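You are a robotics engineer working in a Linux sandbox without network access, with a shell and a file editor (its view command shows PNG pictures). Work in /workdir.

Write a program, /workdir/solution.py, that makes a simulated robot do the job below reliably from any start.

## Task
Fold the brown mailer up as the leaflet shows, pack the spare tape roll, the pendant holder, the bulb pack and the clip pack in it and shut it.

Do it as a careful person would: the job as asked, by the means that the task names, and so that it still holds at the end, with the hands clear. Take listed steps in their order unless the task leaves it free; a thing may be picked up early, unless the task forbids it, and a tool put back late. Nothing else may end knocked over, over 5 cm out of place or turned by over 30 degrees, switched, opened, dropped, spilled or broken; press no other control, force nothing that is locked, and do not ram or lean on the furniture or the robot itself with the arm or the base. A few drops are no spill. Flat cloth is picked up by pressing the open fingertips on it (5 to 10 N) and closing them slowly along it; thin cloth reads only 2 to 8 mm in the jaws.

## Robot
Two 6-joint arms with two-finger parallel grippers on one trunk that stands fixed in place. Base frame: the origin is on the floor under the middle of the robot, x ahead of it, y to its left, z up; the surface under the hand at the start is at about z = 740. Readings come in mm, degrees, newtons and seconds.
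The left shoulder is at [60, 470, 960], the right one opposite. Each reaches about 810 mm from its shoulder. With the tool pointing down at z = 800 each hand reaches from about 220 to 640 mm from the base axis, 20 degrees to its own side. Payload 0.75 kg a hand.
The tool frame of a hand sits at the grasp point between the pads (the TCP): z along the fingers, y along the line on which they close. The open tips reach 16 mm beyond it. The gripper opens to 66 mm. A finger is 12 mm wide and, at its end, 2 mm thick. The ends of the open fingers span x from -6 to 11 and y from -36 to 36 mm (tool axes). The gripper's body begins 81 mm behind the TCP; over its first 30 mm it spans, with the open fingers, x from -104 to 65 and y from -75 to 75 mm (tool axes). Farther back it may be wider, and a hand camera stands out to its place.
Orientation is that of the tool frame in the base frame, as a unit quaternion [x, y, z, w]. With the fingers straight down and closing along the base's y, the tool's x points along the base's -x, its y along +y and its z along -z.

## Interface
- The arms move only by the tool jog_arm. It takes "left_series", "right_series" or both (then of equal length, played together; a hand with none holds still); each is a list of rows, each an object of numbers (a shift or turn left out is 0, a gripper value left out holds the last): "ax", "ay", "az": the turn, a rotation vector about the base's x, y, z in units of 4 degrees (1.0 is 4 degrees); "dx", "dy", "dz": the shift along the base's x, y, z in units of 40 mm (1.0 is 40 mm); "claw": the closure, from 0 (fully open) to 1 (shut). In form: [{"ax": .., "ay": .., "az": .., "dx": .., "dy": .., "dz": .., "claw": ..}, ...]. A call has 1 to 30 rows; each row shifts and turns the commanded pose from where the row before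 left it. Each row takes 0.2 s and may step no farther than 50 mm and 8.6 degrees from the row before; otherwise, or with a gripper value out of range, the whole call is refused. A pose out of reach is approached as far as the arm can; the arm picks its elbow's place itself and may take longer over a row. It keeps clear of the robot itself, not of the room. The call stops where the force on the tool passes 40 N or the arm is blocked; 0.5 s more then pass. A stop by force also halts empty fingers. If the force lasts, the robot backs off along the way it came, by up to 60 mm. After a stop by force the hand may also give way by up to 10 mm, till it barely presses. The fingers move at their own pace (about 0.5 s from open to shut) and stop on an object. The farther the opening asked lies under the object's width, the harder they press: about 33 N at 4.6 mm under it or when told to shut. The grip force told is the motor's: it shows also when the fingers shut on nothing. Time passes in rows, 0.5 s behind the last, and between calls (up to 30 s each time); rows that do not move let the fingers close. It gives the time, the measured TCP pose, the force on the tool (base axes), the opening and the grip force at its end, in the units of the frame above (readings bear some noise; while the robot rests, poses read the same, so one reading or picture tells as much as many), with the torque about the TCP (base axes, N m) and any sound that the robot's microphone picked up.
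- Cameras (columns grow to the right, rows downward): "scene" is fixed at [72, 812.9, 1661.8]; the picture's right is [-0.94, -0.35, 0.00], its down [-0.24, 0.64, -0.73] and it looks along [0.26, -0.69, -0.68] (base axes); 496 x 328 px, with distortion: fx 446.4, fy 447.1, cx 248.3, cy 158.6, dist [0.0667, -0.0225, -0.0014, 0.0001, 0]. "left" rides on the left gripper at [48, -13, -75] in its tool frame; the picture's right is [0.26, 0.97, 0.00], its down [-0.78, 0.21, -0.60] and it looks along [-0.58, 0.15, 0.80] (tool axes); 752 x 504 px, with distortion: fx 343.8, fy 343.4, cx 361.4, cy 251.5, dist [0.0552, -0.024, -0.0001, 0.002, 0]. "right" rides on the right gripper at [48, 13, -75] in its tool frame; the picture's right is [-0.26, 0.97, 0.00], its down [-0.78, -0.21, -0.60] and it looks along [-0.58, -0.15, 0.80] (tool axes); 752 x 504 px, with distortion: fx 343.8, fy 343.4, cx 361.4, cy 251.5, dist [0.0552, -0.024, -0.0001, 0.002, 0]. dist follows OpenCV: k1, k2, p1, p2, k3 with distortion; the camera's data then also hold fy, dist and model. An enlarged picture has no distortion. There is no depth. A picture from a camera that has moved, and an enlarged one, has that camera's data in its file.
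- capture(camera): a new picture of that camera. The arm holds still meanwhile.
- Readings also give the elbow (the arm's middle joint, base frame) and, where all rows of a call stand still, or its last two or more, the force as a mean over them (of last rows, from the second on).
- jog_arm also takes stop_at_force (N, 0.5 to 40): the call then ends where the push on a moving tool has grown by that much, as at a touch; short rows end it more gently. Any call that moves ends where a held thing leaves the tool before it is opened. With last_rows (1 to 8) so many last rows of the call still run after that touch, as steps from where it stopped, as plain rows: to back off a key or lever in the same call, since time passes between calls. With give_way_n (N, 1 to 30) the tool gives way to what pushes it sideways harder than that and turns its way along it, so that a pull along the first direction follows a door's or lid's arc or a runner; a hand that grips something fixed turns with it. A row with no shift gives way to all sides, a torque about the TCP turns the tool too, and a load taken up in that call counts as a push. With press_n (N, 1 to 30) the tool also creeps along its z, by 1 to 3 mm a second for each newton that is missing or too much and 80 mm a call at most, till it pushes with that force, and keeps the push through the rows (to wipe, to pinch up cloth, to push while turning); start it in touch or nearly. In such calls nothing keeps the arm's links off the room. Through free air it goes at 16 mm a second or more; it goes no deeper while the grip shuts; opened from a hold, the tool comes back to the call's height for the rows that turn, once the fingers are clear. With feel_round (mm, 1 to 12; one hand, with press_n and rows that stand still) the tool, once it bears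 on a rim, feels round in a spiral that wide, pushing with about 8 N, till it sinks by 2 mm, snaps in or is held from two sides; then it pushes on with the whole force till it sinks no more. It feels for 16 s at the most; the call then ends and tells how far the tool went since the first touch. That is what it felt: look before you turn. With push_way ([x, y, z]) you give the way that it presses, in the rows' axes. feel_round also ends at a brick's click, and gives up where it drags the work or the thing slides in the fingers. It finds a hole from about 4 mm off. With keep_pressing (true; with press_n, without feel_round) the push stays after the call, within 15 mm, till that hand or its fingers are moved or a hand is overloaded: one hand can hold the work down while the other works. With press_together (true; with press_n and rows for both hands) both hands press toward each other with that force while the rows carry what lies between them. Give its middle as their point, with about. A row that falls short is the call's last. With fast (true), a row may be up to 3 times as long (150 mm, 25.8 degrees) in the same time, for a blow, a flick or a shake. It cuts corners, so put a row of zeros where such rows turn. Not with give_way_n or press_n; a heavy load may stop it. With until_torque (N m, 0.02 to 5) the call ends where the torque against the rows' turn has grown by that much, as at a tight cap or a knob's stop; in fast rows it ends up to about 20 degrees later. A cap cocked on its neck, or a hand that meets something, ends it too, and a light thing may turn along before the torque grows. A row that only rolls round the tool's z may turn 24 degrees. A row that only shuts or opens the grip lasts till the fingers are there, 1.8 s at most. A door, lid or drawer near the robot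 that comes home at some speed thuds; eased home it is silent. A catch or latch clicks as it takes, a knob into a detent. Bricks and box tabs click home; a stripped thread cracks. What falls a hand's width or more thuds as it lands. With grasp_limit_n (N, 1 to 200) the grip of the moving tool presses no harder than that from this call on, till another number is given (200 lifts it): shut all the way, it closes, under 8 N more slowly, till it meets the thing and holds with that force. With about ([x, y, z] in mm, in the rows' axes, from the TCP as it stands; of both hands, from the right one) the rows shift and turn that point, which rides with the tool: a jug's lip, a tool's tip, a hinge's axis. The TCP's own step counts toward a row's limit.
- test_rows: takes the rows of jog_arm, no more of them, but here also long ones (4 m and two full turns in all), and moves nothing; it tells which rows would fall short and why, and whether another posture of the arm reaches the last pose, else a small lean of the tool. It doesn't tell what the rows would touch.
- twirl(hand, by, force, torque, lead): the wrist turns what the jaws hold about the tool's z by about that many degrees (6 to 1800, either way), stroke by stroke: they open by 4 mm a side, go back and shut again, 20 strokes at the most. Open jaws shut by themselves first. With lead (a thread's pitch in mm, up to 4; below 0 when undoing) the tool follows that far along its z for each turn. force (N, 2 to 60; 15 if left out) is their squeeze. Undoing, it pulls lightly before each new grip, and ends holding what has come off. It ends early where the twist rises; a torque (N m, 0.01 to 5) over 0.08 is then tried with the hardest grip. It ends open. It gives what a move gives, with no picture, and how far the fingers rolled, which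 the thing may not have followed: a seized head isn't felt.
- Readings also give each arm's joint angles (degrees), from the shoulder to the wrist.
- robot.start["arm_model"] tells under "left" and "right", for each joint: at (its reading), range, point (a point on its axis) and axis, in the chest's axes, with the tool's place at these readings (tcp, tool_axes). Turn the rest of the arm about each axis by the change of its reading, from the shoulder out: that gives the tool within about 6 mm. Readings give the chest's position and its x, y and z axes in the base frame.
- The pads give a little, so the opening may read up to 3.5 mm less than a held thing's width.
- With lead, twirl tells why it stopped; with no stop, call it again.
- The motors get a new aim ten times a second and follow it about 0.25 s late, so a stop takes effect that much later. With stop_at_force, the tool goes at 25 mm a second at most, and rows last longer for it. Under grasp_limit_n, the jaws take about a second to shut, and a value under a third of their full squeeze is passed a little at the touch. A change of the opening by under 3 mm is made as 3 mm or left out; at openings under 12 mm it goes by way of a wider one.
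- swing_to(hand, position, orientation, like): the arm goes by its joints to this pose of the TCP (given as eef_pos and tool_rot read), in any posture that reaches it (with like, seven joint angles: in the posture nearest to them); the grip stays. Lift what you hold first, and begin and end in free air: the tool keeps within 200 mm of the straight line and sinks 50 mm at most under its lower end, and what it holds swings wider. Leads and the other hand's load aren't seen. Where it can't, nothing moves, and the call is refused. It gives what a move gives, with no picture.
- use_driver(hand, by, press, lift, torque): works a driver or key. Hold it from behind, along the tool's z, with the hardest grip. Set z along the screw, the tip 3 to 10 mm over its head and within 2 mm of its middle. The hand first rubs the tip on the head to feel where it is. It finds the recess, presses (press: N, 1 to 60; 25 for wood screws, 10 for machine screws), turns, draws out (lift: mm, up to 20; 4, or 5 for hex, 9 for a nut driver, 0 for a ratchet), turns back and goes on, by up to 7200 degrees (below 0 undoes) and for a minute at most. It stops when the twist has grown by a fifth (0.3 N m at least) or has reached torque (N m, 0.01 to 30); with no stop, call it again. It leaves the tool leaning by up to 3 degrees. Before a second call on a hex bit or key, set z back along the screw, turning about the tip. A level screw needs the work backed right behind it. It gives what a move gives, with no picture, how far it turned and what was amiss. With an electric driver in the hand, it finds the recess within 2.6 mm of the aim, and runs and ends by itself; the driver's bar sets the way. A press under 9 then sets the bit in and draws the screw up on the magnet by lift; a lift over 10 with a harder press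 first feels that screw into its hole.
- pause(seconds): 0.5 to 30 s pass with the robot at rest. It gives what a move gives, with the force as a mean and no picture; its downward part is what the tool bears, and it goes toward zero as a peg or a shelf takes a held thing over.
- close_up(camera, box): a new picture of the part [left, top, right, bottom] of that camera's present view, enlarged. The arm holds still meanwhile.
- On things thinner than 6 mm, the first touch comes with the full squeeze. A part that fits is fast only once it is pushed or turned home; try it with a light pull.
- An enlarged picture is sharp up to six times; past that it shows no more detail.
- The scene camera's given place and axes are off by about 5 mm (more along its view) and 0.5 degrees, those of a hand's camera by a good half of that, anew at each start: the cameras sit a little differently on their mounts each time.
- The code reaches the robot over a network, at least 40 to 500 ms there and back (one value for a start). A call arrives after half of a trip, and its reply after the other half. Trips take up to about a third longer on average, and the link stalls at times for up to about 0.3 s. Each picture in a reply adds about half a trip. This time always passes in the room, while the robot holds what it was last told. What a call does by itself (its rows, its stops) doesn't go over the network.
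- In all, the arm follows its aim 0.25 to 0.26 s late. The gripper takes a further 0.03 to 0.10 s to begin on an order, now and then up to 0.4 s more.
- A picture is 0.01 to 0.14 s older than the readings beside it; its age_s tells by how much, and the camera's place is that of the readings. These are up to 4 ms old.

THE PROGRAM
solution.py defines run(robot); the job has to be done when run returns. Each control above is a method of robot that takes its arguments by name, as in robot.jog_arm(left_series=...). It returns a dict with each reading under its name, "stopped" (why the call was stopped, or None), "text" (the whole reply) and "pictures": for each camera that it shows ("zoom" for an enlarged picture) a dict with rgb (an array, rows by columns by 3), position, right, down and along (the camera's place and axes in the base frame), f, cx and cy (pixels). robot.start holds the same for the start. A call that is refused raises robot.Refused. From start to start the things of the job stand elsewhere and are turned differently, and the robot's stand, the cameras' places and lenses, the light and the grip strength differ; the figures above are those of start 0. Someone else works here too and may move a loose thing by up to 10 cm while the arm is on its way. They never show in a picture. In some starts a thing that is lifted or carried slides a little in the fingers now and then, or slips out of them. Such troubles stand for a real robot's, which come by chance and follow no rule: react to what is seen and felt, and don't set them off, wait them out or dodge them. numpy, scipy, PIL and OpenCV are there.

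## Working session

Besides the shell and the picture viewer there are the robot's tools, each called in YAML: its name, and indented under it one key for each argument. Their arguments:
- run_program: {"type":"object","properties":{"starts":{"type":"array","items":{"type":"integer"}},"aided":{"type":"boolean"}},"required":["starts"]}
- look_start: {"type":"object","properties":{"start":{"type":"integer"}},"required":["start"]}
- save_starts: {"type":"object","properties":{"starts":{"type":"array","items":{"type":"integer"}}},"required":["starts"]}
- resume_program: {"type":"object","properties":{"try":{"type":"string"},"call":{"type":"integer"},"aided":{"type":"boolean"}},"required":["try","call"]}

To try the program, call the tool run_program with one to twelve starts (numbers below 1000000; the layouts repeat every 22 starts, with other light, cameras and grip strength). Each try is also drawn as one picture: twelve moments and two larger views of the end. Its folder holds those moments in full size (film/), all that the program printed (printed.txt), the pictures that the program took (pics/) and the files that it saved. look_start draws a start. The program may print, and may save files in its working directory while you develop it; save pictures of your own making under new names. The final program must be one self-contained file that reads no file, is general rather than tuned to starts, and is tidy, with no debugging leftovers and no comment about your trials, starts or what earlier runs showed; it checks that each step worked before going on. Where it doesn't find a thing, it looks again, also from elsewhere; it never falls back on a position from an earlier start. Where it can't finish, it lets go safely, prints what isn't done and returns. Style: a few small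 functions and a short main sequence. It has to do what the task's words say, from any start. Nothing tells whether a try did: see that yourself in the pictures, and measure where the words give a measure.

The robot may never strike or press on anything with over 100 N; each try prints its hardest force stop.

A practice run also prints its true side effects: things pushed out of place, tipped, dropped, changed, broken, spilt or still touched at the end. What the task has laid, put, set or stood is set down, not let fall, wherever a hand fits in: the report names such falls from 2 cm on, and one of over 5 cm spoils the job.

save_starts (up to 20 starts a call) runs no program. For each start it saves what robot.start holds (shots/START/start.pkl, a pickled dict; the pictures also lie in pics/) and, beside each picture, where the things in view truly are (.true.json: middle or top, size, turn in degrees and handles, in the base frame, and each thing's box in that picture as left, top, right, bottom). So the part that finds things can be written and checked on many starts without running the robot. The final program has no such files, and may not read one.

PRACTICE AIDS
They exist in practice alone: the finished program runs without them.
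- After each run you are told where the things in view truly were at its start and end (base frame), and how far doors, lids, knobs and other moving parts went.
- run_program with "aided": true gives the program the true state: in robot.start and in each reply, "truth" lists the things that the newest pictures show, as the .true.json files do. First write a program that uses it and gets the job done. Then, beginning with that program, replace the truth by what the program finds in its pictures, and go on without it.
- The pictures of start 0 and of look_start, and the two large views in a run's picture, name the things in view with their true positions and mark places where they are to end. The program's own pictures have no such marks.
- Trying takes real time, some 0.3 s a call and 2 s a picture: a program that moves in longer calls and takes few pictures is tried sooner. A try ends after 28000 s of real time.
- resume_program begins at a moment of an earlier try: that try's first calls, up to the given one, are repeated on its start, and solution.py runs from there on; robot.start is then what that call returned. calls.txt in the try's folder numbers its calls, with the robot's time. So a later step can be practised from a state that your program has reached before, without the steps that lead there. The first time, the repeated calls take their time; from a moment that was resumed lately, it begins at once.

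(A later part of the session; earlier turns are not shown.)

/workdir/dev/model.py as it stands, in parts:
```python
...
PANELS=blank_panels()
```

View /workdir/v/a.png

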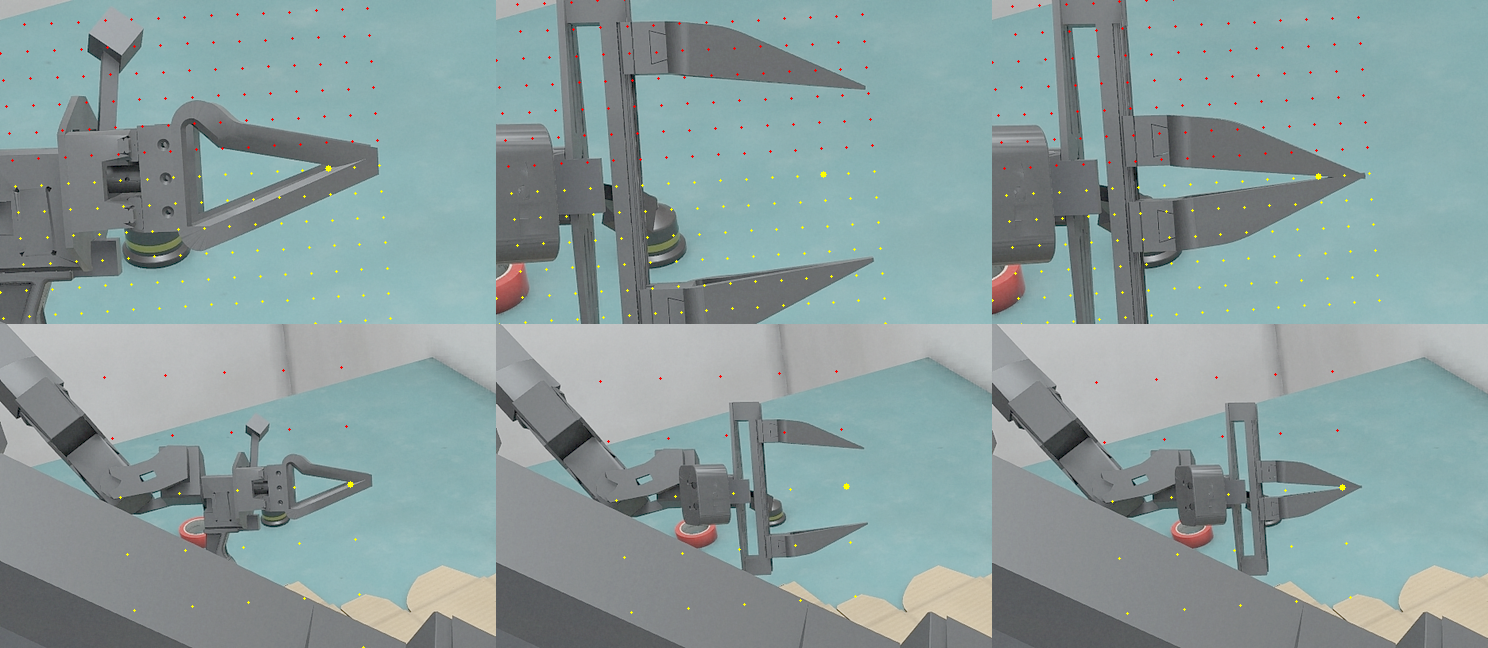

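```bash
cd /workdir
cat > dev/base.py <<'EOF'
import numpy as np, cv2, json, pickle
from scipy.spatial.transform import Rotation as Rot
from scipy.optimize import least_squares
from scipy.ndimage import map_coordinates, gaussian_filter

X, Y, Z = np.eye(3)
TABLE = 740.0
TIP = 16.0                                    # fingertips beyond the TCP
JOINTS = [0, 1, 3, 4, 5, 6]                   # the six joints that move, among the seven read
FRICTION = np.array([.18, 1.05, .5, .22, .3, .3])   # dead band of each joint, degrees


def unit(v):
    v = np.asarray(v, float)
    return v / np.linalg.norm(v)


def rotv(v):
    return Rot.from_rotvec(v).as_matrix()


def logr(R):
    return Rot.from_matrix(R).as_rotvec()


def rot(axis, deg):
    return rotv(unit(axis) * np.radians(deg))


def frame(z, x):
    z = unit(z)
    x = unit(np.asarray(x, float) - np.dot(x, z) * z)
    return np.column_stack([x, np.cross(z, x), z])


def aim(az, tilt, roll=0):
    """Tool pointing down, leaning by tilt towards azimuth az; at roll 0 its camera is underneath."""
    return rot(Z, az) @ rot(Y, -tilt) @ np.diag([-1., 1, -1]) @ rot(Z, roll)


class Chain:
    """Kinematics of one arm; err holds joint offsets, a base shift and two link stretches."""

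    def __init__(self, model, chest, err=np.zeros(11)):
        self.at = np.array(model['at'])[JOINTS] - err[:6]
        self.range = np.array(model['range'])[JOINTS]
        pts = np.vstack([np.array(model['point'])[JOINTS], model['tcp']]) + chest + err[6:9]
        pts[2:] += err[9] * unit(pts[2] - pts[1])
        pts[4:] += err[10] * unit(pts[4] - pts[2])
        self.points, self.tcp = pts[:6], pts[6]
        self.axes = np.array([unit(model['axis'][i]) for i in JOINTS])
        u, _, v = np.linalg.svd(np.array(model['tool_axes']).T)
        self.R = u @ v

    def fk(self, q):
        R, t, pts, axes = np.eye(3), np.zeros(3), [], []
        for p, a, Ri in zip(self.points, self.axes, rotv(self.axes * np.radians(q - self.at)[:, None])):
            pts.append(R @ p + t)
            axes.append(R @ a)
            t = t + R @ (p - Ri @ p)
            R = R @ Ri
        return R @ self.tcp + t, R @ self.R, np.array(pts), np.array(axes)

    def jac(self, q):
        p, R, pts, axes = self.fk(q)
        return p, R, np.vstack([np.cross(axes, p - pts).T, axes.T])

    def ik(self, p, R, q, steps=40):
        W = np.r_[1, 1, 1, 200, 200, 200]
        for _ in range(steps):
            p0, R0, J = self.jac(q)
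            e = np.r_[p - p0, logr(R @ R0.T)] * W
            if np.linalg.norm(e) < 0.03:
                break
            J = J * W[:, None]
            d = np.linalg.solve(J.T @ J + 25 * np.eye(6), J.T @ e)
            d *= min(1, 0.35 / np.abs(d).max())
            q = np.clip(q + np.degrees(d), self.range[:, 0] + 2, self.range[:, 1] - 2)
        return q, np.linalg.norm(e)

    def sag(self, q):
        """How far the weight of the arm pulls each joint off its command, degrees."""
        p, R, pts, axes = self.fk(q)
        masses = [(0.8, (pts[1] + pts[2]) / 2), (0.55, (pts[2] + pts[3]) / 2), (0.4, (pts[3] + pts[4]) / 2),
                  (0.1, pts[4]), (0.7, p - R[:, 2] * 115)]
        moment = [sum(m * 9.81e-3 * (c - pts[j]) for m, c in masses[max(j - 1, 0):]) for j in range(6)]
        load = np.sum(np.cross(moment, -Z) * axes, 1)
        return np.array([0, .18, .12, .6, .4, 0]) * load
EOF
cat > dev/arm.py <<'EOF'


class Failed(Exception):
    """A step that could not be done."""


class Arm:
    """One arm, moved in true (calibrated) coordinates; poses are those of the fingertips' middle."""

    def __init__(self, name, start):
        self.name, self.side = name, 1 if name == 'left' else -1
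        self.model, self.chest = start['arm_model'][name], np.array(start['chest position'])
        self.nominal = self.true = Chain(self.model, self.chest)
        self.mount = np.zeros(6)
        self.claw = 0.0
        self.bias = np.zeros(6)
        self.read(start)
        self.cmd, self.goal, self.lean = self.q.copy(), self.q.copy(), np.zeros(6)

    def read(self, reply):
        get = lambda key: np.array(reply[f'{self.name}_{key}'], float)
        self.read_p, self.read_R = get('eef_pos'), Rot.from_quat(get('tool_rot')).as_matrix()
        q = get('joint angles')[JOINTS]
        p, R, J = self.nominal.jac(q)
        J = J[:3] * np.radians(1)
        self.q = q + np.linalg.solve(J.T @ J + 9 * np.eye(6), J.T @ (self.read_p - p))
        self.opening, self.force = float(get('opening')), get('force')

    def pose(self, q=None):
        p, R = self.true.fk(self.q if q is None else q)[:2]
        return p + TIP * R[:, 2], R

    def solve(self, p, R, q=None):
        q, miss = self.true.ik(p - TIP * R[:, 2], R, self.goal if q is None else q)
        if miss > 1.5:
            raise Failed(f'the {self.name} hand cannot reach {np.round(p)}')
        return q

    def line(self, poses, speed, turn):
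        """Joint values for rows of 0.2 s along straight lines through the poses."""
        (p0, R0), q, out = self.pose(self.goal), self.goal, []
        for p, R in poses:
            w = logr(R @ R0.T)
            n = max(1, int(np.ceil(max(np.linalg.norm(p - p0) / speed, np.degrees(np.linalg.norm(w)) / turn) * 5)))
            for t in np.arange(1, n + 1) / n:
                q = self.solve(p0 + (p - p0) * t, rotv(w * t) @ R0, q)
                out.append(q)
            p0, R0 = p, R
        return out

    def commands(self, path, relax):
        """Commands that lead each joint by its friction and sag, and at last rest in the dead band."""
        out, prev = [], self.goal
        for q in path:
            step = q - prev
            self.lean = np.where(np.abs(step) > 0.02, np.sign(step), self.lean)
            out.append(q + FRICTION * self.lean - self.true.sag(q) - self.bias)
            prev = q
        self.goal = prev
        if relax:
            out += [out[-1], out[-1] - FRICTION * self.lean]
            self.lean = np.zeros(6)
        return out

    def row(self, cmd):
        (p0, R0), (p1, R1) = self.nominal.fk(self.cmd)[:2], self.nominal.fk(cmd)[:2]
        values = np.r_[(p1 - p0) / 40, np.degrees(logr(R1 @ R0.T)) / 4, self.claw]
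        self.cmd = cmd
        return dict(zip(('dx', 'dy', 'dz', 'ax', 'ay', 'az', 'claw'), map(float, values)))

    def step_size(self, a, b):
        (p0, R0), (p1, R1) = self.nominal.fk(a)[:2], self.nominal.fk(b)[:2]
        return max(np.linalg.norm(p1 - p0) / 48, np.degrees(np.linalg.norm(logr(R1 @ R0.T))) / 8.3)


class Rig:
    """Both arms and the cameras."""

    def __init__(self, robot):
        self.robot = robot
        self.left, self.right = Arm('left', robot.start), Arm('right', robot.start)
        self.arms = (self.left, self.right)
        self.scene = np.zeros(6)

    def call(self, tool, **args):
        reply = getattr(self.robot, tool)(**args)
        if 'left_eef_pos' in reply:
            for arm in self.arms:
                arm.read(reply)
        return reply

    def swing(self, arm, p, R, like=None):
        """A joint move through free air."""
        q = arm.solve(p, R, like)
        cmd = q + FRICTION * np.sign(q - arm.q) - arm.true.sag(q)
        pc, Rc = arm.nominal.fk(cmd)[:2]
        try:
            reply = self.call('swing_to', hand=arm.name, position=pc.tolist(), like=np.insert(cmd, 2, 0).tolist(),
                              orientation=Rot.from_matrix(Rc).as_quat().tolist())
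        except self.robot.Refused as why:
            raise Failed(f'no way for the {arm.name} arm to {np.round(p)}: {why}')
        arm.cmd, arm.goal, arm.lean, arm.bias = cmd, q, np.zeros(6), np.zeros(6)
        if reply['stopped']:
            raise Failed(f'the {arm.name} arm was stopped: {reply["stopped"]}')

    def play(self, cmds, **options):
        """Sends joint commands, one list an arm, as rows; tells why the rows stopped, if they did."""
        n = max(len(c) for c in cmds.values())
        rows = {arm: [] for arm in cmds}
        for k in range(n):
            aims = {arm: c[min(k, len(c) - 1)] for arm, c in cmds.items()}
            parts = int(max(arm.step_size(arm.cmd, c) for arm, c in aims.items()) * 1.05) + 1
            for arm, c in aims.items():
                rows[arm] += [arm.row(q) for q in np.linspace(arm.cmd, c, parts + 1)[1:]]
        for k in range(0, len(rows[arm]), 30):
            reply = self.call('jog_arm', **{a.name + '_series': r[k:k + 30] for a, r in rows.items()}, **options)
            if reply['stopped']:
                for a in cmds:
                    a.goal, a.cmd = a.q.copy(), a.q - a.true.sag(a.q)
                return reply['stopped']

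    def move(self, paths, speed=120, turn=35, relax=True, **options):
        """Moves the fingertips along lists of poses, {arm: [(p, R), ...]}, the arms keeping in step."""
        lines = {arm: arm.line(poses, speed, turn) for arm, poses in paths.items()}
        n = max(len(q) for q in lines.values())
        for arm, q in lines.items():
            q = np.array([arm.goal] + q)
            at = np.linspace(0, len(q) - 1, n + 1)[1:]
            lines[arm] = np.column_stack([np.interp(at, np.arange(len(q)), c) for c in q.T])
        return self.play({arm: arm.commands(q, relax) for arm, q in lines.items()}, **options)

    def settle(self, *arms, tol=1.0, tries=4):
        """Works off what friction has left of a move through free air."""
        for _ in range(tries):
            cmds = {}
            for arm in arms:
                (p, R), (pg, Rg) = arm.pose(), arm.pose(arm.goal)
                if np.linalg.norm(p - pg) > tol or np.linalg.norm(logr(R @ Rg.T)) > 0.02:
                    miss = arm.goal - arm.q
                    arm.bias = np.clip(arm.bias - 0.7 * miss, -0.6, 0.6)
                    rest = arm.goal - arm.true.sag(arm.goal)
                    push = arm.goal - arm.true.sag(arm.goal) + FRICTION * np.sign(miss) * (np.abs(miss) > 0.04)
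                    push -= arm.bias * (np.abs(miss) > 0.04)
                    cmds[arm] = [push, push, rest]
            if not cmds:
                break
            self.play(cmds)
        for arm in arms:
            arm.bias = np.zeros(6)

    def grip(self, arm, opening, **options):
        arm.claw = float(np.clip(1 - opening / 66, 0, 1))
        self.play({arm: [arm.cmd]}, **options)

    def picture(self, camera, box=None):
        """A picture with its camera put where it truly is."""
        reply = self.call('capture', camera=camera) if box is None else self.call('close_up', camera=camera, box=box)
        pic = dict(reply['pictures'][camera if box is None else 'zoom'])
        return self.place(pic, camera)

    def place(self, pic, camera):
        axes = np.column_stack([pic['right'], pic['down'], pic['along']])
        if camera == 'scene':
            pic['p'], pic['R'] = pic['position'] + self.scene[:3], rotv(self.scene[3:] / 300) @ axes
        else:
            arm = getattr(self, camera)
            pic['q'], pic['on_tool'] = arm.q.copy(), (arm.read_R.T @ (pic['position'] - arm.read_p), arm.read_R.T @ axes)
            pic['p'], pic['R'] = hand_camera(arm.true, arm.mount, pic)
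        pic['camera'] = camera
        return pic


def hand_camera(chain, mount, pic):
    p, R = chain.fk(pic['q'])[:2]
    return p + R @ (pic['on_tool'][0] + mount[:3]), R @ rotv(mount[3:] / 300) @ pic['on_tool'][1]


def project(pic, P, pose=None):
    p, R = pose or (pic['p'], pic['R'])
    c = (np.asarray(P, float) - p) @ R
    z = np.maximum(c[..., 2], 1e-3)
    x, y = np.clip(c[..., 0] / z, -1.6, 1.6), np.clip(c[..., 1] / z, -1.6, 1.6)
    k = pic.get('dist')
    if k is not None:
        r2 = x * x + y * y
        g = 1 + k[0] * r2 + k[1] * r2 * r2
        x, y = x * g + 2 * k[2] * x * y + k[3] * (r2 + 2 * x * x), y * g + k[2] * (r2 + 2 * y * y) + 2 * k[3] * x * y
    return np.stack([pic['f'] * x + pic['cx'], pic.get('fy', pic['f']) * y + pic['cy']], -1)
EOF
cat > dev/cal.py <<'EOF'


def flat_outline(step=3):
    """Points on the rim of the flat blank and its slots, with their outward normals."""
    polys = [np.array(p[3], np.float32) for p in PANELS.values()]
    slots = [np.float32([(a * 18, b * 85), (a * 41.5, b * 85), (a * 41.5, b * 89.5), (a * 18, b * 89.5)])
             for a in (1, -1) for b in (1, -1)]
    out = []
    for k, poly in enumerate(polys + slots):
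        solid = k < len(polys)
        sign = np.sign(cv2.contourArea(poly, True)) * (1 if solid else -1)
        for a, b in zip(poly, np.roll(poly, -1, 0)):
            length = np.linalg.norm(b - a)
            if length < 4:
                continue
            normal = sign * np.array([b[1] - a[1], a[0] - b[0]]) / length
            n = int(length / step)
            for p in a + (b - a) * ((np.arange(n) + .5) / n)[:, None]:
                if not solid or all(cv2.pointPolygonTest(q, tuple(map(float, p + normal)), False) < 0 for q in polys):
                    out.append(np.r_[p, normal])
    return np.array(out)


OUTLINE = flat_outline()


def on_table(pose, uv, z=TABLE + 3):
    c, s = np.cos(np.radians(pose[2])), np.sin(np.radians(pose[2]))
    return np.c_[pose[0] + c * uv[:, 0] - s * uv[:, 1], pose[1] + s * uv[:, 0] + c * uv[:, 1], np.full(len(uv), z)]


def card_mask(rgb):
    r, g, b = rgb.astype(np.float32).transpose(2, 0, 1)
    return ((r - b) / (r + b + 20) > 0.12) & (r > 45) & (r > g)


def shifted(pic, x):
    return pic['p'] + x[:3], rotv(x[3:] / 300) @ pic['R']


def match_outline(pic, pose, radii):
    """Moves the camera till the flat blank's outline lies on the picture's edges; gives the matches."""
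    rgb = pic['rgb']
    dark = cv2.morphologyEx((rgb.max(2) < 48).astype(np.uint8), cv2.MORPH_OPEN, np.ones((9, 9)))
    dark = cv2.dilate(dark, np.ones((5, 5))).astype(np.float32)
    red, card = gaussian_filter(rgb[..., 0].astype(np.float32), 0.7), gaussian_filter(card_mask(rgb) * 1.0, 0.7)
    uv, out = OUTLINE[:, :2], OUTLINE[:, 2:]
    W, Wn, Wt = (on_table(pose, uv + d) for d in (0, out * 0.5, out[:, ::-1] * [.5, -.5]))
    x = np.zeros(6)
    for radius in radii:
        cam = shifted(pic, x)
        q = project(pic, W, cam)
        n = (project(pic, Wt, cam) - q)[:, ::-1] * [1, -1]
        n *= (np.sign(((project(pic, Wn, cam) - q) * n).sum(1)) / (np.linalg.norm(n, axis=1) + 1e-9))[:, None]
        ok = (q > 3).all(1) & (q < np.array(rgb.shape[1::-1]) - 4).all(1)
        ok &= (W - cam[0]) @ cam[1][:, 2] > 0.55 * np.linalg.norm(W - cam[0], axis=1)
        s = np.arange(-radius - 1, radius + 1.01, 0.5)
        S = q[:, None] + s[None, :, None] * n[:, None]
        sample = lambda im: map_coordinates(im, [S[..., 1], S[..., 0]], order=1, mode='nearest')
        profile, s = sample(card if radius > 5 else red), s[2:-2]
        drop = np.where(sample(dark)[:, 2:-2] > 0, 0, profile[:, :-4] - profile[:, 4:])
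        i, k = np.arange(len(q)), np.clip(np.argmax(drop * (1 - 0.3 * np.abs(s) / radius), 1), 1, len(s) - 2)
        a, b, c = drop[i, k - 1], drop[i, k], drop[i, k + 1]
        seen = q + (s[k] + 0.25 * np.clip((a - c) / np.minimum(a - 2 * b + c, -1e-6), -1, 1))[:, None] * n
        ok &= b > (0.4 if radius > 5 else 15)
        if ok.sum() < 40:
            return None
        miss = lambda y: ((project(pic, W[ok], shifted(pic, y)) - seen[ok]) * n[ok]).sum(1)
        x = least_squares(lambda y: np.r_[miss(y), y * 0.02], x, loss='cauchy', f_scale=max(0.7, radius / 6)).x
    good = np.abs(miss(x)) < 1.2
    if good.mean() < 0.8 or good.sum() < 100:
        return None
    J = np.column_stack([(miss(x + d * 0.1) - miss(x))[good] / 0.1 for d in np.eye(6)])
    return dict(x=x, cam=shifted(pic, x), cov=np.linalg.inv(J.T @ J / 0.8 + 1e-4 * np.eye(6)))


def fit_arm(arm, views):
    """Joint offsets, link lengths and camera mount that explain where the hand's camera was found."""
    spread = np.r_[1.5, 1.5, 1.5, 3, 2, 3, 6, 6, 3, 2, 2, 3, 3, 3, 1.6, 1.6, 1.6]
    weights = [np.linalg.inv(np.linalg.cholesky(m['cov'] + np.diag([.25] * 3 + [.4] * 3))) for _, m in views]

    def miss(x):
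        chain, out = Chain(arm.model, arm.chest, x[:11]), [x / spread]
        for (pic, match), w in zip(views, weights):
            p, R = hand_camera(chain, x[11:], pic)
            out.append(w @ np.r_[match['cam'][0] - p, logr(match['cam'][1] @ R.T) * 300])
        return np.concatenate(out)

    fit = least_squares(miss, np.zeros(17), loss='soft_l1', f_scale=2)
    arm.true, arm.mount = Chain(arm.model, arm.chest, fit.x[:11]), fit.x[11:]
    return np.sqrt(np.mean(fit.fun[17:] ** 2)), fit.x


def calibrate(rig, arm, pose):
    """Looks at the flat blank from several postures to learn where this hand truly is."""
    views, s = [], arm.side
    for az, tilt, roll, u, v, back in ((-40, 0, 0, 0, 40, 190), (-90, 35, -70, 0, 60, 170), (-95, 40, -150, 0, 50, 150),
                                       (-20, 35, -120, 20, 30, 170), (-10, 20, 0, -30, 60, 130), (-50, 30, 80, 20, 20, 170),
                                       (-10, 45, 130, 10, 60, 150), (-110, 25, 100, 0, 50, 150), (-90, 20, 0, 0, 90, 120)):
        R = aim(az * s, tilt, roll * s)
        sight = R @ unit([-0.25, 0, 1])
        p = on_table(pose, np.array([[u, v * s]]))[0] + sight / sight[2] * back
        try:
            rig.swing(arm, p, R, like=np.array([50, 20, 90, 0, 60, (roll + az + 58) * 1.0]))
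        except Failed as why:
            print(why)
            continue
        pic = rig.picture(arm.name)
        match = match_outline(pic, pose, (50, 40, 30, 20, 12, 8, 5, 3, 3) if len(views) < 3 else (20, 12, 8, 5, 3, 3))
        if match:
            views.append((pic, match))
            rms, x = fit_arm(arm, views)
    print(arm.name, len(views), round(rms, 2), np.round(x, 1))
    return views
EOF
cat > dev/devtools.py <<'EOF'


# ---------------------------------------------------------------- development only
import os, traceback, io, sys
np.set_printoptions(precision=1, suppress=True, linewidth=160)
_L = {'back wall':(56.5,0),'front wall':(-56.5,0),'left outer wall':(0,93.3),'right outer wall':(0,-93.3)}
_N = {'back wall':'back','front wall':'front','lid':'lid','tuck flap':'tuck'}
for _s in ('left','right'):
    for _a,_b in (('outer wall','outer'),('wall top','top'),('inner wall','inner'),('back ear','bear'),('front ear','fear'),('lid wing','wing')):
        _N[f'{_s} {_a}']=_b+_s[0].upper()
class Dev:
    def __init__(s, robot):
        s.r=robot; s.start=robot.start; s.Refused=robot.Refused; s.n=0; s.truth=robot.start.get('truth',[]); s.log=[]
    def __getattr__(s,k):
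        def f(**a):
            out=getattr(s.r,k)(**a); s.n+=1
            if 'truth' in out: s.truth=out['truth']
            s.log.append((s.n,k,a,{x:y for x,y in out.items() if x!='pictures'}))
            if out.get('stopped'): print('  !stopped',s.n,out['stopped'])
            for ln in out['text'].split('\n'):
                if any(w in ln.lower() for w in ('sound','click','short','thud','heard')): print('  !',s.n,ln[:200])
            return out
        return f
def tpose(T):
    A=[];B=[]
    for t in T:
        n=t['name'][13:]
        if 'pivot' in t and n in _L: A.append(_L[n]);B.append(t['pivot'][:2])
        if t['name']=='brown mailer': A.append((0,0));B.append(t['centre'][:2]);y0=t['yaw']+90;c0=t['centre'][:2]
    A=np.array(A,float);B=np.array(B)
    return least_squares(lambda x:np.r_[(on_table(x,A)[:,:2]-B).ravel(),x[2]-y0],[*c0,y0]).x
def tstate(rig):
    T=rig.robot.truth; m=[t for t in T if t['name']=='brown mailer']
    s=f"M{[int(v) for v in m[0]['centre']]} y{m[0]['yaw']+90:.0f} t{m[0]['tilt']} " if m else ''
    return s+' '.join(f"{_N[t['name'][13:]]}={t['now']:.0f}" for t in sorted(T,key=lambda t:_N.get(t['name'][13:],'')) if 'now' in t and abs(t['now'])>=1)
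def zoom(rig,c,w=130,cam='scene'):
    d=rig.scenepic; q=project(d,np.array(c,float)); h=w*d['f']/np.linalg.norm(np.array(c)-d['p'])
    H,W=d['rgb'].shape[:2]; h=min(h,W/2-1); x=np.clip(q[0]-h,0,W-2*h); y=np.clip(q[1]-h*.66,0,H-h*1.32)
    return rig.picture('scene',[int(x),int(y),int(x+2*h),int(y+1.32*h)])
def ckpt(rig,name):
    r=rig.robot; rig.robot=None
    os.makedirs('ck',exist_ok=True)
    pickle.dump((r.n,{k:v for k,v in rig.__dict__.items() if k not in('left','right','arms')},[{k:(v.__dict__ if isinstance(v,Chain) else v) for k,v in a.__dict__.items()} for a in rig.arms]),open(f'ck_{name}.pkl','wb'))
    rig.robot=r; print('CK',name,r.n)
def restore(robot,path):
    n,d,arms=pickle.load(open(path,'rb')); rig=Rig.__new__(Rig); rig.__dict__.update(d); rig.robot=robot; robot.n=n; rig.arms=[]
    for s in arms:
        a=Arm.__new__(Arm); a.__dict__.update(s)
        for k in('nominal','true'): c=Chain.__new__(Chain); c.__dict__.update(s[k]); setattr(a,k,c)
        rig.arms.append(a)
    rig.left,rig.right=rig.arms; return rig
def run(robot):
    dev=Dev(robot)
    try: main(dev)
    except Exception: print(traceback.format_exc()[-900:])
    pickle.dump(dev.log,open('log.pkl','wb'))
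EOF
cat > dev/exp3.py <<'EOF'
def park(rig,arm): rig.swing(arm,np.array([330,430.*arm.side,1000]),aim(0,0),like=np.array([10,0,90,0,90,10.]))
def main(robot):
    rig=Rig(robot); pose=tpose(robot.truth); rig.pose=pose; print(pose)
    for a in rig.arms: park(rig,a)
    pic=rig.picture('scene'); m=match_outline(pic,pose,(8,6,4,3,3)); print(m['x']); rig.scene=m['x']; rig.scenepic=rig.place(pic,'scene')
    for a in rig.arms:
        calibrate(rig,a,pose); park(rig,a)
    ckpt(rig,'cal')
    L,R=rig.arms
    P=lambda u,v,z: on_table(pose,np.array([[u,v]],float),TABLE+z)[0]
    for a in rig.arms:
        rig.grip(a,0); Rr=aim(-90*a.side,30,0)
        rig.swing(a,P(0,80*a.side,100),Rr,like=np.array([50,20,90,0,60,0.]))
        for t in (P(0,80*a.side,40),P(20,80*a.side,42),P(20,60*a.side,20),P(20,60*a.side,12)):
            rig.move({a:[(t,Rr)]}); e=a.pose()[0]-t; rig.settle(a); print(e,a.pose()[0]-t,robot.n)
        for z in (8,4,0,-4,-8,-4,0,4,8):
            rig.move({a:[(P(20,60*a.side,z),Rr)]},relax=False); print(z,a.pose()[0]-P(20,60*a.side,0),a.force)
        rig.move({a:[(P(0,120*a.side,120),Rr)]})
EOF
cat > dev/mk.sh <<'EOF'
cd /workdir; cat dev/base.py dev/arm.py dev/model.py dev/cal.py $(for f in "$@"; do echo dev/$f.py; done) dev/devtools.py > solution.py; python3 -c "
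import runpy; runpy.run_path('solution.py')"
EOF
sh dev/mk.sh exp3
```

```text
(no output)
```

run_program:
  starts: [13]
  aided: true

```text
start 13: the program ran to its end; ended at 104 s after 80 calls; force stops 0; side effects: none; picture: runs/009_start13/film.png
truly, at the start (base frame, mm): brown mailer middle [342.0, -2.0, 741.0], turned -79.0 degrees; spare tape roll middle [335.0, 346.0, 748.0], turned 62.0 degrees; brown mailer inside top [346.0, -1.0, 743.0], turned -79.0 degrees; pendant holder middle [542.0, 233.0, 756.0], turned -69.0 degrees; bulb pack middle [413.0, -310.0, 755.0], turned -80.0 degrees; clip pack middle [509.0, -315.0, 751.0], turned -84.0 degrees; brown mailer right outer wall middle [366.0, -122.0, 741.0], turned to -0.0 degrees (shut 90.0, open 0.0); brown mailer right front ear middle [282.0, -131.0, 741.0], turned to -0.0 degrees (shut 90.0, open 0.0); brown mailer right wall top middle [372.0, -154.0, 741.0], turned to 0.0 degrees (shut 90.0, open 0.0); brown mailer right inner wall middle [378.0, -185.0, 741.0], turned to 0.0 degrees (shut 90.0, open 0.0); brown mailer right back ear middle [447.0, -98.0, 741.0], turned to 0.0 degrees (shut 90.0, open 0.0); brown mailer front wall middle [259.0, -18.0, 741.0], turned to 0.0 degrees (shut 90.0, open 0.0); brown mailer back wall middle [427.0, 14.0, 741.0], turned to -0.0 degrees (shut 90.0, open 0.0); brown mailer right lid wing middle [529.0, -71.0, 741.0], turned to 0.0 degrees (shut 90.0, open 0.0); brown mailer left front ear middle [238.0, 95.0, 741.0], turned to -0.0 degrees (shut 90.0, open 0.0); brown mailer left outer wall middle [319.0, 118.0, 741.0], turned to -0.0 degrees (shut 90.0, open 0.0)
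truly, at the end (base frame, mm): brown mailer middle [341.0, -4.0, 742.0], turned -79.0 degrees; spare tape roll middle [335.0, 346.0, 748.0], turned 62.0 degrees; brown mailer inside top [345.0, -3.0, 743.0], turned -79.0 degrees; pendant holder middle [542.0, 233.0, 756.0], turned -69.0 degrees; bulb pack middle [413.0, -310.0, 755.0], turned -80.0 degrees; clip pack middle [509.0, -315.0, 751.0], turned -84.0 degrees; brown mailer right outer wall middle [364.0, -124.0, 742.0], turned to 0.0 degrees (shut 90.0, open 0.0); brown mailer left outer wall middle [318.0, 117.0, 742.0], turned to 0.0 degrees (shut 90.0, open 0.0); brown mailer right wall top middle [370.0, -156.0, 742.0], turned to 0.0 degrees (shut 90.0, open 0.0); brown mailer left wall top middle [312.0, 149.0, 742.0], turned to 0.0 degrees (shut 90.0, open 0.0); brown mailer left inner wall middle [306.0, 180.0, 742.0], turned to -0.0 degrees (shut 90.0, open 0.0); brown mailer right inner wall middle [376.0, -187.0, 742.0], turned to -0.0 degrees (shut 90.0, open 0.0); brown mailer right back ear middle [445.0, -101.0, 742.0], turned to 0.0 degrees (shut 90.0, open 0.0); brown mailer left back ear middle [402.0, 125.0, 742.0], turned to 0.0 degrees (shut 90.0, open 0.0); brown mailer right front ear middle [280.0, -132.0, 742.0], turned to 0.0 degrees (shut 90.0, open 0.0); brown mailer left front ear middle [237.0, 93.0, 742.0], turned to 0.0 degrees (shut 90.0, open 0.0)
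truly, parts that move: brown mailer right outer wall turns from 90 (shut) to 0 (open) degrees: -0 at the start, -0 to -0 on the way, 0 at the end; brown mailer right front ear turns from 90 (shut) to 0 (open) degrees: -0 at the start, -0 to -0 on the way, 0 at the end; brown mailer right wall top turns from 90 (shut) to 0 (open) degrees: 0 at the start, 0 to 0 on the way, 0 at the end; brown mailer right inner wall turns from 90 (shut) to 0 (open) degrees: 0 at the start, 0 to 0 on the way, -0 at the end; brown mailer right back ear turns from 90 (shut) to 0 (open) degrees: 0 at the start, 0 to 0 on the way, 0 at the end; brown mailer front wall turns from 90 (shut) to 0 (open) degrees: 0 at the start, 0 to 0 on the way, 0 at the end; brown mailer back wall turns from 90 (shut) to 0 (open) degrees: -0 at the start, -0 to -0 on the way, -0 at the end; brown mailer right lid wing turns from 90 (shut) to 0 (open) degrees: 0 at the start, 0 to 0 on the way, 0 at the end
[342.4  -2.   10.9]
[  7.3 -20.6   0.1   6.9   0.    0.8]
the left hand cannot reach [319. 128. 893.]
the left hand cannot reach [392.  92. 893.]
left 7 0.93 [ 0.1 -0.1 -0.3  0.4 -0.5  3.1 -1.7  1.5 -2.9  0.5  0.2 -1.  -0.9  0.6 -0.3  1.4 -0.1]
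the right hand cannot reach [ 338. -132.  893.]
the right hand cannot reach [411. -96. 893.]
right 7 0.81 [-0.1  0.5 -0.3 -0.5 -1.7 -3.4 -9.2 -1.4  1.3  0.2  0.3  3.   0.4 -1.9  1.2 -2.  -0.1]
CK cal 33
[-0.   1.3  1. ] [-0.8 -0.1 -0.1] 38
[ 0.  -1.1  2.1] [ 0.9 -0.1 -0.8] 43
[ 0.6 -1.1  2.7] [-0.6  0.3 -0. ] 45
[ 1.4 -0.7  3.6] [-0.5  0.   0.1] 47
8 [ 1.5 -1.6 11.7] [-2.3  1.2  3.4]
4 [ 0.5 -1.3  7.4] [-3.7  3.7  3.7]
0 [ 1.2 -2.6  7.4] [-5.   5.2 10.1]
-4 [ 2.9 -4.6  6.9] [-6.3  7.  12.2]
-8 [ 4.3 -6.6  7. ] [-6.8  7.7 18.1]
-4 [ 3.5 -5.1  7.1] [ 4.1 -4.7  2.3]
0 [ 1.7 -2.7  7.4] [ 3.1 -4.5  0.7]
4 [ 0.8 -1.   7.3] [ 4.2 -4.5 -1.2]
8 [-0.3  0.3  7.1] [ 3.5 -4.3 -4.1]
[-0.1 -0.3  2. ] [0.7 0.  0.1] 61
[ 1.  -0.   2.1] [ 0.3 -0.1 -0. ] 64
[ 0.6 -0.9  1.7] [0.2 0.3 0.3] 67
[1.6 1.3 3.2] [-0.2  0.5 -0.5] 70
8 [ 3.1  3.3 13. ] [-0.7 -1.7  2.5]
4 [2.7 2.6 8. ] [-2.7 -2.8  3.2]
0 [3.  3.2 7.6] [-4.5 -4.1  7.1]
-4 [4.  4.2 7.4] [-5.6 -6.7 12.2]
-8 [5.  5.6 7.4] [-6.6 -8.1 16.6]
-4 [4.2 4.4 7.5] [6.1 5.6 2.3]
0 [2.9 2.6 7.5] [ 4.6  5.2 -0.2]
4 [1.4 1.  7.6] [ 4.2  4.4 -1.8]
8 [-0.8 -1.1  7.3] [ 4.8  4.  -4.6]
```

```bash
cd /workdir; cat > dev/exp4.py <<'EOF'
def main(robot):
    rig=restore(robot,'/workdir/runs/009_start13/ck_cal.pkl'); pose=rig.pose; yaw=pose[2]
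    L,R=rig.arms
    P=lambda u,v,z: on_table(pose,np.array([[u,v]],float),TABLE+z)[0]
    M=lambda p: rot(Z,-yaw)@(p-P(0,0,0))
    rig.grip(R,0); Rr=aim(90+yaw,35,0)
    rig.swing(R,P(0,20,60),Rr,like=np.array([50,20,90,0,60,0.]))
    rig.move({R:[(P(0,20,-4),Rr)]},speed=60); print(R.force)
    Rl=aim(-90+yaw,55,90); dn=Rl[:,1]*np.sign(-Rl[2,1])*34
    f=lambda u,v,z:(P(u,v,z)-dn,Rl)
    rig.swing(L,*f(0,225,70),like=np.array([50,20,90,40,60,0.])); print(L.q)
    rig.move({L:[f(0,225,8)]}); rig.settle(L)
    for v,z in ((225,-4),(218,-4),(214,-4),(210,-4),(205,-4),(200,-2),(200,4),(200,10),(195,20),(190,30)):
        rig.move({L:[f(0,v,z)]},speed=30,relax=False); rig.picture('left'); print(robot.n,v,z,M(L.pose()[0]+dn),L.force,tstate(rig))
EOF
sh dev/mk.sh exp4
```

```text
(no output)
```

resume_program:
  try: "009_start13"
  call: 33
  aided: true

```text
start 13: the program ran to its end; ended at 53 s after 3 calls; force stops 0; side effects: spares is still touched; picture: runs/010_start13/film.png
truly, at the start (base frame, mm): brown mailer middle [342.0, -2.0, 741.0], turned -79.0 degrees; spare tape roll middle [335.0, 346.0, 748.0], turned 62.0 degrees; brown mailer inside top [346.0, -1.0, 743.0], turned -79.0 degrees; pendant holder middle [542.0, 233.0, 756.0], turned -69.0 degrees; bulb pack middle [413.0, -310.0, 755.0], turned -80.0 degrees; clip pack middle [509.0, -315.0, 751.0], turned -84.0 degrees; brown mailer right outer wall middle [366.0, -122.0, 741.0], turned to -0.0 degrees (shut 90.0, open 0.0); brown mailer right front ear middle [282.0, -131.0, 741.0], turned to -0.0 degrees (shut 90.0, open 0.0); brown mailer right wall top middle [372.0, -154.0, 741.0], turned to 0.0 degrees (shut 90.0, open 0.0); brown mailer right inner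 wall middle [378.0, -185.0, 741.0], turned to 0.0 degrees (shut 90.0, open 0.0); brown mailer right back ear middle [447.0, -98.0, 741.0], turned to 0.0 degrees (shut 90.0, open 0.0); brown mailer front wall middle [259.0, -18.0, 741.0], turned to 0.0 degrees (shut 90.0, open 0.0); brown mailer back wall middle [427.0, 14.0, 741.0], turned to -0.0 degrees (shut 90.0, open 0.0); brown mailer right lid wing middle [529.0, -71.0, 741.0], turned to 0.0 degrees (shut 90.0, open 0.0); brown mailer left front ear middle [238.0, 95.0, 741.0], turned to -0.0 degrees (shut 90.0, open 0.0); brown mailer left outer wall middle [319.0, 118.0, 741.0], turned to -0.0 degrees (shut 90.0, open 0.0)
truly, at the end (base frame, mm): brown mailer middle [344.0, 1.0, 741.0], turned -79.0 degrees; spare tape roll middle [335.0, 346.0, 748.0], turned 62.0 degrees; brown mailer inside top [348.0, 2.0, 743.0], turned -79.0 degrees; pendant holder middle [542.0, 233.0, 756.0], turned -69.0 degrees; bulb pack middle [413.0, -310.0, 755.0], turned -80.0 degrees; clip pack middle [509.0, -315.0, 751.0], turned -84.0 degrees; brown mailer back wall middle [428.0, 18.0, 741.0], turned to 0.0 degrees (shut 90.0, open 0.0); brown mailer front wall middle [261.0, -15.0, 742.0], turned to 0.0 degrees (shut 90.0, open 0.0); brown mailer left outer wall middle [321.0, 122.0, 742.0], turned to 0.0 degrees (shut 90.0, open 0.0); brown mailer left back ear middle [405.0, 130.0, 742.0], turned to 0.0 degrees (shut 90.0, open 0.0); brown mailer left front ear middle [240.0, 98.0, 742.0], turned to 0.0 degrees (shut 90.0, open 0.0); brown mailer right outer wall middle [367.0, -119.0, 742.0], turned to 0.0 degrees (shut 90.0, open 0.0); brown mailer left wall top middle [315.0, 154.0, 742.0], turned to -0.0 degrees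 (shut 90.0, open 0.0); brown mailer right back ear middle [449.0, -95.0, 742.0], turned to 0.0 degrees (shut 90.0, open 0.0); brown mailer right front ear middle [283.0, -127.0, 742.0], turned to 0.0 degrees (shut 90.0, open 0.0); brown mailer lid middle [511.0, 33.0, 741.0], turned to -0.0 degrees (shut 90.0, open 0.0)
truly, parts that move: brown mailer right outer wall turns from 90 (shut) to 0 (open) degrees: -0 at the start, -0 to -0 on the way, 0 at the end; brown mailer right front ear turns from 90 (shut) to 0 (open) degrees: -0 at the start, -0 to -0 on the way, 0 at the end; brown mailer right wall top turns from 90 (shut) to 0 (open) degrees: 0 at the start, 0 to 0 on the way, 0 at the end; brown mailer right inner wall turns from 90 (shut) to 0 (open) degrees: 0 at the start, 0 to 0 on the way, 0 at the end; brown mailer right back ear turns from 90 (shut) to 0 (open) degrees: 0 at the start, 0 to 0 on the way, 0 at the end; brown mailer front wall turns from 90 (shut) to 0 (open) degrees: 0 at the start, 0 to 0 on the way, 0 at the end; brown mailer back wall turns from 90 (shut) to 0 (open) degrees: -0 at the start, -0 to -0 on the way, 0 at the end; brown mailer right lid wing turns from 90 (shut) to 0 (open) degrees: 0 at the start, 0 to 0 on the way, 0 at the end
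[ 0.7 -0.6  9.1]
Traceback (most recent call last):
  File "solution.py", line 483, in run
    try: main(dev)
         ~~~~^^^^^
  File "solution.py", line 426, in main
    rig.swing(L,*f(0,225,70),like=np.array([50,20,90,40,60,0.])); print(L.q)
    ~~~~~~~~~^^^^^^^^^^^^^^^^^^^^^^^^^^^^^^^^^^^^^^^^^^^^^^^^^^^
  File "solution.py", line 182, in swing
    q = arm.solve(p, R, like)
  File "solution.py", line 124, in solve
    raise Failed(f'the {self.name} hand cannot reach {np.round(p)}')
<run_path>.Failed: the left hand cannot reach [304. 200. 838.]
```

```bash
cd /workdir; python3 - <<'EOF'
s=open('dev/base.py').read()
s=s.replace('''    def sag(self, q):''','''    def posture(self, p, R, flip=False):
        """Joint values for a pose, worked out afresh: elbow up, wrist bent down (or, with flip, over)."""
        pts, q = self.points, self.at.copy()
        wrist = p - R[:, 2] * np.linalg.norm(self.tcp - pts[4]) - pts[1]
        old = pts[4] - pts[1]
        q[0] += np.degrees(np.arctan2(wrist[1], wrist[0]) - np.arctan2(old[1], old[0])) * self.axes[0][2]
        a, b = np.linalg.norm(pts[2] - pts[1]), np.linalg.norm(pts[4] - pts[2])
        angles = []
        for w in (wrist, old):
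            c = np.clip(np.linalg.norm(w), 60, a + b - 1)
            angles.append((np.arctan2(w[2], np.hypot(*w[:2])) + np.arccos((a * a + c * c - b * b) / (2 * a * c)),
                           np.arccos((a * a + b * b - c * c) / (2 * a * b))))
        q[1:3] -= np.degrees(np.subtract(*angles))
        q[3:] = 0
        _, R0, _, axes = self.fk(q)
        B = frame(axes[3], np.cross(axes[4], axes[3]))
        w = Rot.from_matrix(B.T @ R @ R0.T @ B).as_euler('ZYZ', degrees=True)
        if flip:
            w = np.array([w[0] + 180, -w[1], w[2] + 180])
        q[3:] = (w * [1, 1, np.sign(axes[3] @ axes[5])] + 180) % 360 - 180
        return q

    def sag(self, q):''')
open('dev/base.py','w').write(s)
s=open('dev/arm.py').read()
s=s.replace('''    def swing(self, arm, p, R, like=None):
        """A joint move through free air."""
        q = arm.solve(p, R, like)''','''    def swing(self, arm, p, R, flip=False):
        """A joint move through free air."""
        q = arm.solve(p, R, arm.nominal.posture(p - TIP * R[:, 2], R, flip))''')
open('dev/arm.py','w').write(s)
import re
for f in ('cal','exp3','exp4'):
    s=open(f'dev/{f}.py').read()
    s=re.sub(r', ?like=np.array\(\[.*?\]\)','',s)
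    open(f'dev/{f}.py','w').write(s)
EOF
sh dev/mk.sh exp4; cat > dev/off.py <<'EOF'
import runpy,pickle,sys
import numpy as np
G=runpy.run_path('/workdir/solution.py'); globals().update(G)
st=pickle.load(open('/workdir/shots/13/start.pkl','rb'))
L,R=Arm('left',st),Arm('right',st)
EOF
python3 -c "
exec(open('dev/off.py').read())
for a in (L,R):
  for az,t,r in ((-79,55,90),(-79,55,-90),(-60,0,0),(-20,35,-120),(-90,60,170)):
    Rr=aim(az*a.side,t,r*a.side);p=np.array([304,200*a.side,838.])
    for fl in (0,1):
        q=a.nominal.posture(p,Rr,fl); print(a.name,az,t,r,q,a.nominal.ik(p,Rr,q))
"
```

```text
left -79 55 90 [ 27.2  15.1 144.7 113.4  44.5 112.7] (array([ 27.2,  15.1, 144.7, 113.3,  44.5, 112.7]), np.float64(0.00011573296636126644))
left -79 55 90 [ 27.2  15.1 144.7 -66.6 -44.5 -67.3] (array([ 27.2,  15.1, 144.7, -66.6, -44.5, -67.3]), np.float64(0.00019401697167322344))
left -79 55 -90 [ 27.2  15.1 144.7 113.2  44.5 -67.2] (array([ 27.2,  15.1, 144.7, 113.2,  44.5, -67.2]), np.float64(0.0002544688351374239))
left -79 55 -90 [ 27.2  15.1 144.7 -66.8 -44.5 112.8] (array([ 27.2,  15.1, 144.7, -66.7, -44.5, 112.8]), np.float64(0.00026997242844070446))
left -60 0 0 [ 47.9  15.3 115.5  -0.   49.3 -12.2] (array([ 47.9,  15.3, 115.4,  -0. ,  49.3, -12.2]), np.float64(9.854927006445128e-05))
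left -60 0 0 [ 47.9  15.3 115.5 180.  -49.3 167.8] (array([ 47.9,  15.3, 115.3, 173. , -49.5, 167.9]), np.float64(30.607603428302824))
left -20 35 -120 [  59.4    7.6  138.   -75.4   22.1 -131.9] (array([  59.4,    7.6,  138.1,  -75.4,   22.1, -131.8]), np.float64(0.001307890677129612))
left -20 35 -120 [ 59.4   7.6 138.  104.6 -22.1  48.1] (array([ 59.4,   7.6, 138.1, 104.6, -22.1,  48.2]), np.float64(0.0006195164940355248))
left -90 60 170 [ 21.7  20.5 139.7  99.3  54.7  32.7] (array([ 21.7,  20.5, 139.7,  99.3,  54.7,  32.6]), np.float64(0.00015475967076066947))
left -90 60 170 [  21.7   20.5  139.7  -80.7  -54.7 -147.3] (array([  21.7,   20.5,  139.7,  -80.7,  -54.7, -147.4]), np.float64(0.0002964548479310839))
right -79 55 90 [ 27.2  15.1 144.7 113.4  44.5 112.7] (array([ 27.2,  15.1, 144.7, 113.4,  44.5, 112.7]), np.float64(7.22205429043506e-05))
right -79 55 90 [ 27.2  15.1 144.7 -66.6 -44.5 -67.3] (array([ 27.2,  15.1, 144.7, -66.6, -44.5, -67.3]), np.float64(0.00030187125216501743))
right -79 55 -90 [ 27.2  15.1 144.7 113.3  44.5 -67.3] (array([ 27.2,  15.1, 144.7, 113.3,  44.5, -67.3]), np.float64(0.00027907499589530376))
right -79 55 -90 [ 27.2  15.1 144.7 -66.7 -44.5 112.7] (array([ 27.2,  15.1, 144.7, -66.7, -44.5, 112.8]), np.float64(0.00019138821021925204))
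right -60 0 0 [ 47.9  15.3 115.4  -0.   49.3 -12.1] (array([ 47.9,  15.3, 115.4,  -0. ,  49.3, -12.1]), np.float64(0.0001766959748882147))
right -60 0 0 [ 47.9  15.3 115.4 180.  -49.3 167.9] (array([ 47.9,  15.3, 115.2, 173. , -49.5, 167.9]), np.float64(30.570105254324226))
right -20 35 -120 [  59.4    7.7  138.   -75.3   22.1 -131.9] (array([  59.5,    7.7,  138. ,  -75.3,   22.1, -131.8]), np.float64(0.000510631458450068))
right -20 35 -120 [ 59.4   7.7 138.  104.7 -22.1  48.1] (array([ 59.4,   7.6, 138. , 104.6, -22.1,  48.2]), np.float64(0.0010693130501515716))
right -90 60 170 [ 21.7  20.5 139.7  99.3  54.7  32.6] (array([ 21.7,  20.5, 139.7,  99.3,  54.7,  32.6]), np.float64(0.00023455344271709774))
right -90 60 170 [  21.7   20.5  139.7  -80.7  -54.7 -147.4] (array([  21.7,   20.5,  139.7,  -80.7,  -54.7, -147.4]), np.float64(7.403670233680762e-05))
```

resume_program:
  try: "009_start13"
  call: 33
  aided: true

```text
start 13: the program ran to its end; ended at 72 s after 29 calls; force stops 0; side effects: spares is still touched; picture: runs/011_start13/film.png
truly, at the start (base frame, mm): brown mailer middle [342.0, -2.0, 741.0], turned -79.0 degrees; spare tape roll middle [335.0, 346.0, 748.0], turned 62.0 degrees; brown mailer inside top [346.0, -1.0, 743.0], turned -79.0 degrees; pendant holder middle [542.0, 233.0, 756.0], turned -69.0 degrees; bulb pack middle [413.0, -310.0, 755.0], turned -80.0 degrees; clip pack middle [509.0, -315.0, 751.0], turned -84.0 degrees; brown mailer right outer wall middle [366.0, -122.0, 741.0], turned to -0.0 degrees (shut 90.0, open 0.0); brown mailer right front ear middle [282.0, -131.0, 741.0], turned to -0.0 degrees (shut 90.0, open 0.0); brown mailer right wall top middle [372.0, -154.0, 741.0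], turned to 0.0 degrees (shut 90.0, open 0.0); brown mailer right inner wall middle [378.0, -185.0, 741.0], turned to 0.0 degrees (shut 90.0, open 0.0); brown mailer right back ear middle [447.0, -98.0, 741.0], turned to 0.0 degrees (shut 90.0, open 0.0); brown mailer front wall middle [259.0, -18.0, 741.0], turned to 0.0 degrees (shut 90.0, open 0.0); brown mailer back wall middle [427.0, 14.0, 741.0], turned to -0.0 degrees (shut 90.0, open 0.0); brown mailer right lid wing middle [529.0, -71.0, 741.0], turned to 0.0 degrees (shut 90.0, open 0.0); brown mailer left front ear middle [238.0, 95.0, 741.0], turned to -0.0 degrees (shut 90.0, open 0.0); brown mailer left outer wall middle [319.0, 118.0, 741.0], turned to -0.0 degrees (shut 90.0, open 0.0)
truly, at the end (base frame, mm): brown mailer middle [344.0, 1.0, 741.0], turned -79.0 degrees; spare tape roll middle [335.0, 346.0, 748.0], turned 62.0 degrees; brown mailer inside top [348.0, 2.0, 743.0], turned -79.0 degrees; pendant holder middle [542.0, 233.0, 756.0], turned -69.0 degrees; bulb pack middle [413.0, -310.0, 755.0], turned -80.0 degrees; clip pack middle [509.0, -315.0, 751.0], turned -84.0 degrees; brown mailer left inner wall middle [309.0, 185.0, 742.0], turned to -0.0 degrees (shut 90.0, open 0.0); brown mailer back wall middle [428.0, 18.0, 741.0], turned to -0.0 degrees (shut 90.0, open 0.0); brown mailer left wall top middle [315.0, 153.0, 742.0], turned to -0.0 degrees (shut 90.0, open 0.0); brown mailer front wall middle [260.0, -15.0, 742.0], turned to 0.0 degrees (shut 90.0, open 0.0); brown mailer left outer wall middle [321.0, 122.0, 742.0], turned to 0.0 degrees (shut 90.0, open 0.0); brown mailer left back ear middle [405.0, 130.0, 742.0], turned to 0.0 degrees (shut 90.0, open 0.0);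 brown mailer left front ear middle [240.0, 98.0, 742.0], turned to 0.0 degrees (shut 90.0, open 0.0); brown mailer right outer wall middle [367.0, -119.0, 742.0], turned to 0.0 degrees (shut 90.0, open 0.0); brown mailer right back ear middle [449.0, -95.0, 742.0], turned to 0.0 degrees (shut 90.0, open 0.0); brown mailer right front ear middle [283.0, -127.0, 742.0], turned to 0.0 degrees (shut 90.0, open 0.0)
truly, parts that move: brown mailer right outer wall turns from 90 (shut) to 0 (open) degrees: -0 at the start, -0 to -0 on the way, 0 at the end; brown mailer right front ear turns from 90 (shut) to 0 (open) degrees: -0 at the start, -0 to -0 on the way, 0 at the end; brown mailer right wall top turns from 90 (shut) to 0 (open) degrees: 0 at the start, 0 to 0 on the way, 0 at the end; brown mailer right inner wall turns from 90 (shut) to 0 (open) degrees: 0 at the start, 0 to 0 on the way, 0 at the end; brown mailer right back ear turns from 90 (shut) to 0 (open) degrees: 0 at the start, 0 to 0 on the way, 0 at the end; brown mailer front wall turns from 90 (shut) to 0 (open) degrees: 0 at the start, 0 to 0 on the way, 0 at the end; brown mailer back wall turns from 90 (shut) to 0 (open) degrees: -0 at the start, -0 to -0 on the way, -0 at the end; brown mailer right lid wing turns from 90 (shut) to 0 (open) degrees: 0 at the start, 0 to 0 on the way, 0 at the end
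[-2.7 -2.1  5.9]
[ 24.8  11.9 146.4 108.4  44.8 113.1]
  ! 38 left hand out of reach, approached as far as the arm can: row 3 (row 3: the arm would meet the robot's body; short by 6.0 mm and 0.0 degrees)
  ! 39 left hand out of reach, approached as far as the arm can: row 1 (row 1: the arm would meet the robot's body; short by 5.0 mm and 0.0 degrees)
  ! 40 left hand out of reach, approached as far as the arm can: row 1 (row 1: the arm would meet the robot's body; short by 7.0 mm and 1.0 degrees)
  ! 41 left hand out of reach, approached as far as the arm can: row 1 (row 1: the arm would meet the robot's body; short by 7.0 mm and 1.0 degrees)
  ! 42 left hand out of reach, approached as far as the arm can: row 1 (row 1: the arm would meet the robot's body; short by 7.0 mm and 1.0 degrees)
  ! 43 left hand out of reach, approached as far as the arm can: row 1 (row 1: the arm would meet the robot's body; short by 10.0 mm and 0.0 degrees)
44 225 -4 [  0.9 223.9  11.1] [-2.4  1.5  3.4] M[344, 1, 741] y11 t0 
46 218 -4 [  0.1 218.6  10.3] [-2.8  2.3  2. ] M[344, 1, 741] y11 t0 
48 214 -4 [  0.2 213.6  10.8] [-2.5  2.2  2.1] M[344, 1, 741] y11 t0 
50 210 -4 [  1.1 209.9  11.1] [-2.4  2.8  3.5] M[344, 1, 741] y11 t0 
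52 205 -4 [  0.7 204.6  11.6] [-3.   2.6  3.7] M[344, 1, 741] y11 t0 
54 200 -2 [  1.6 199.   15.8] [-1.4  1.7 -4.7] M[344, 1, 741] y11 t0 
56 200 4 [ -0.9 199.7  20.4] [ 3.1 -1.3 -5.5] M[344, 1, 741] y11 t0 
58 200 10 [ -1.5 199.8  26. ] [ 2.8 -1.4 -5.8] M[344, 1, 741] y11 t0 
60 195 20 [  1.1 194.2  36.7] [-0.8  0.6 -5.3] M[344, 1, 741] y11 t0 
62 190 30 [  1.4 189.1  46.7] [-0.5  0.7 -4.9] M[344, 1, 741] y11 t0
```

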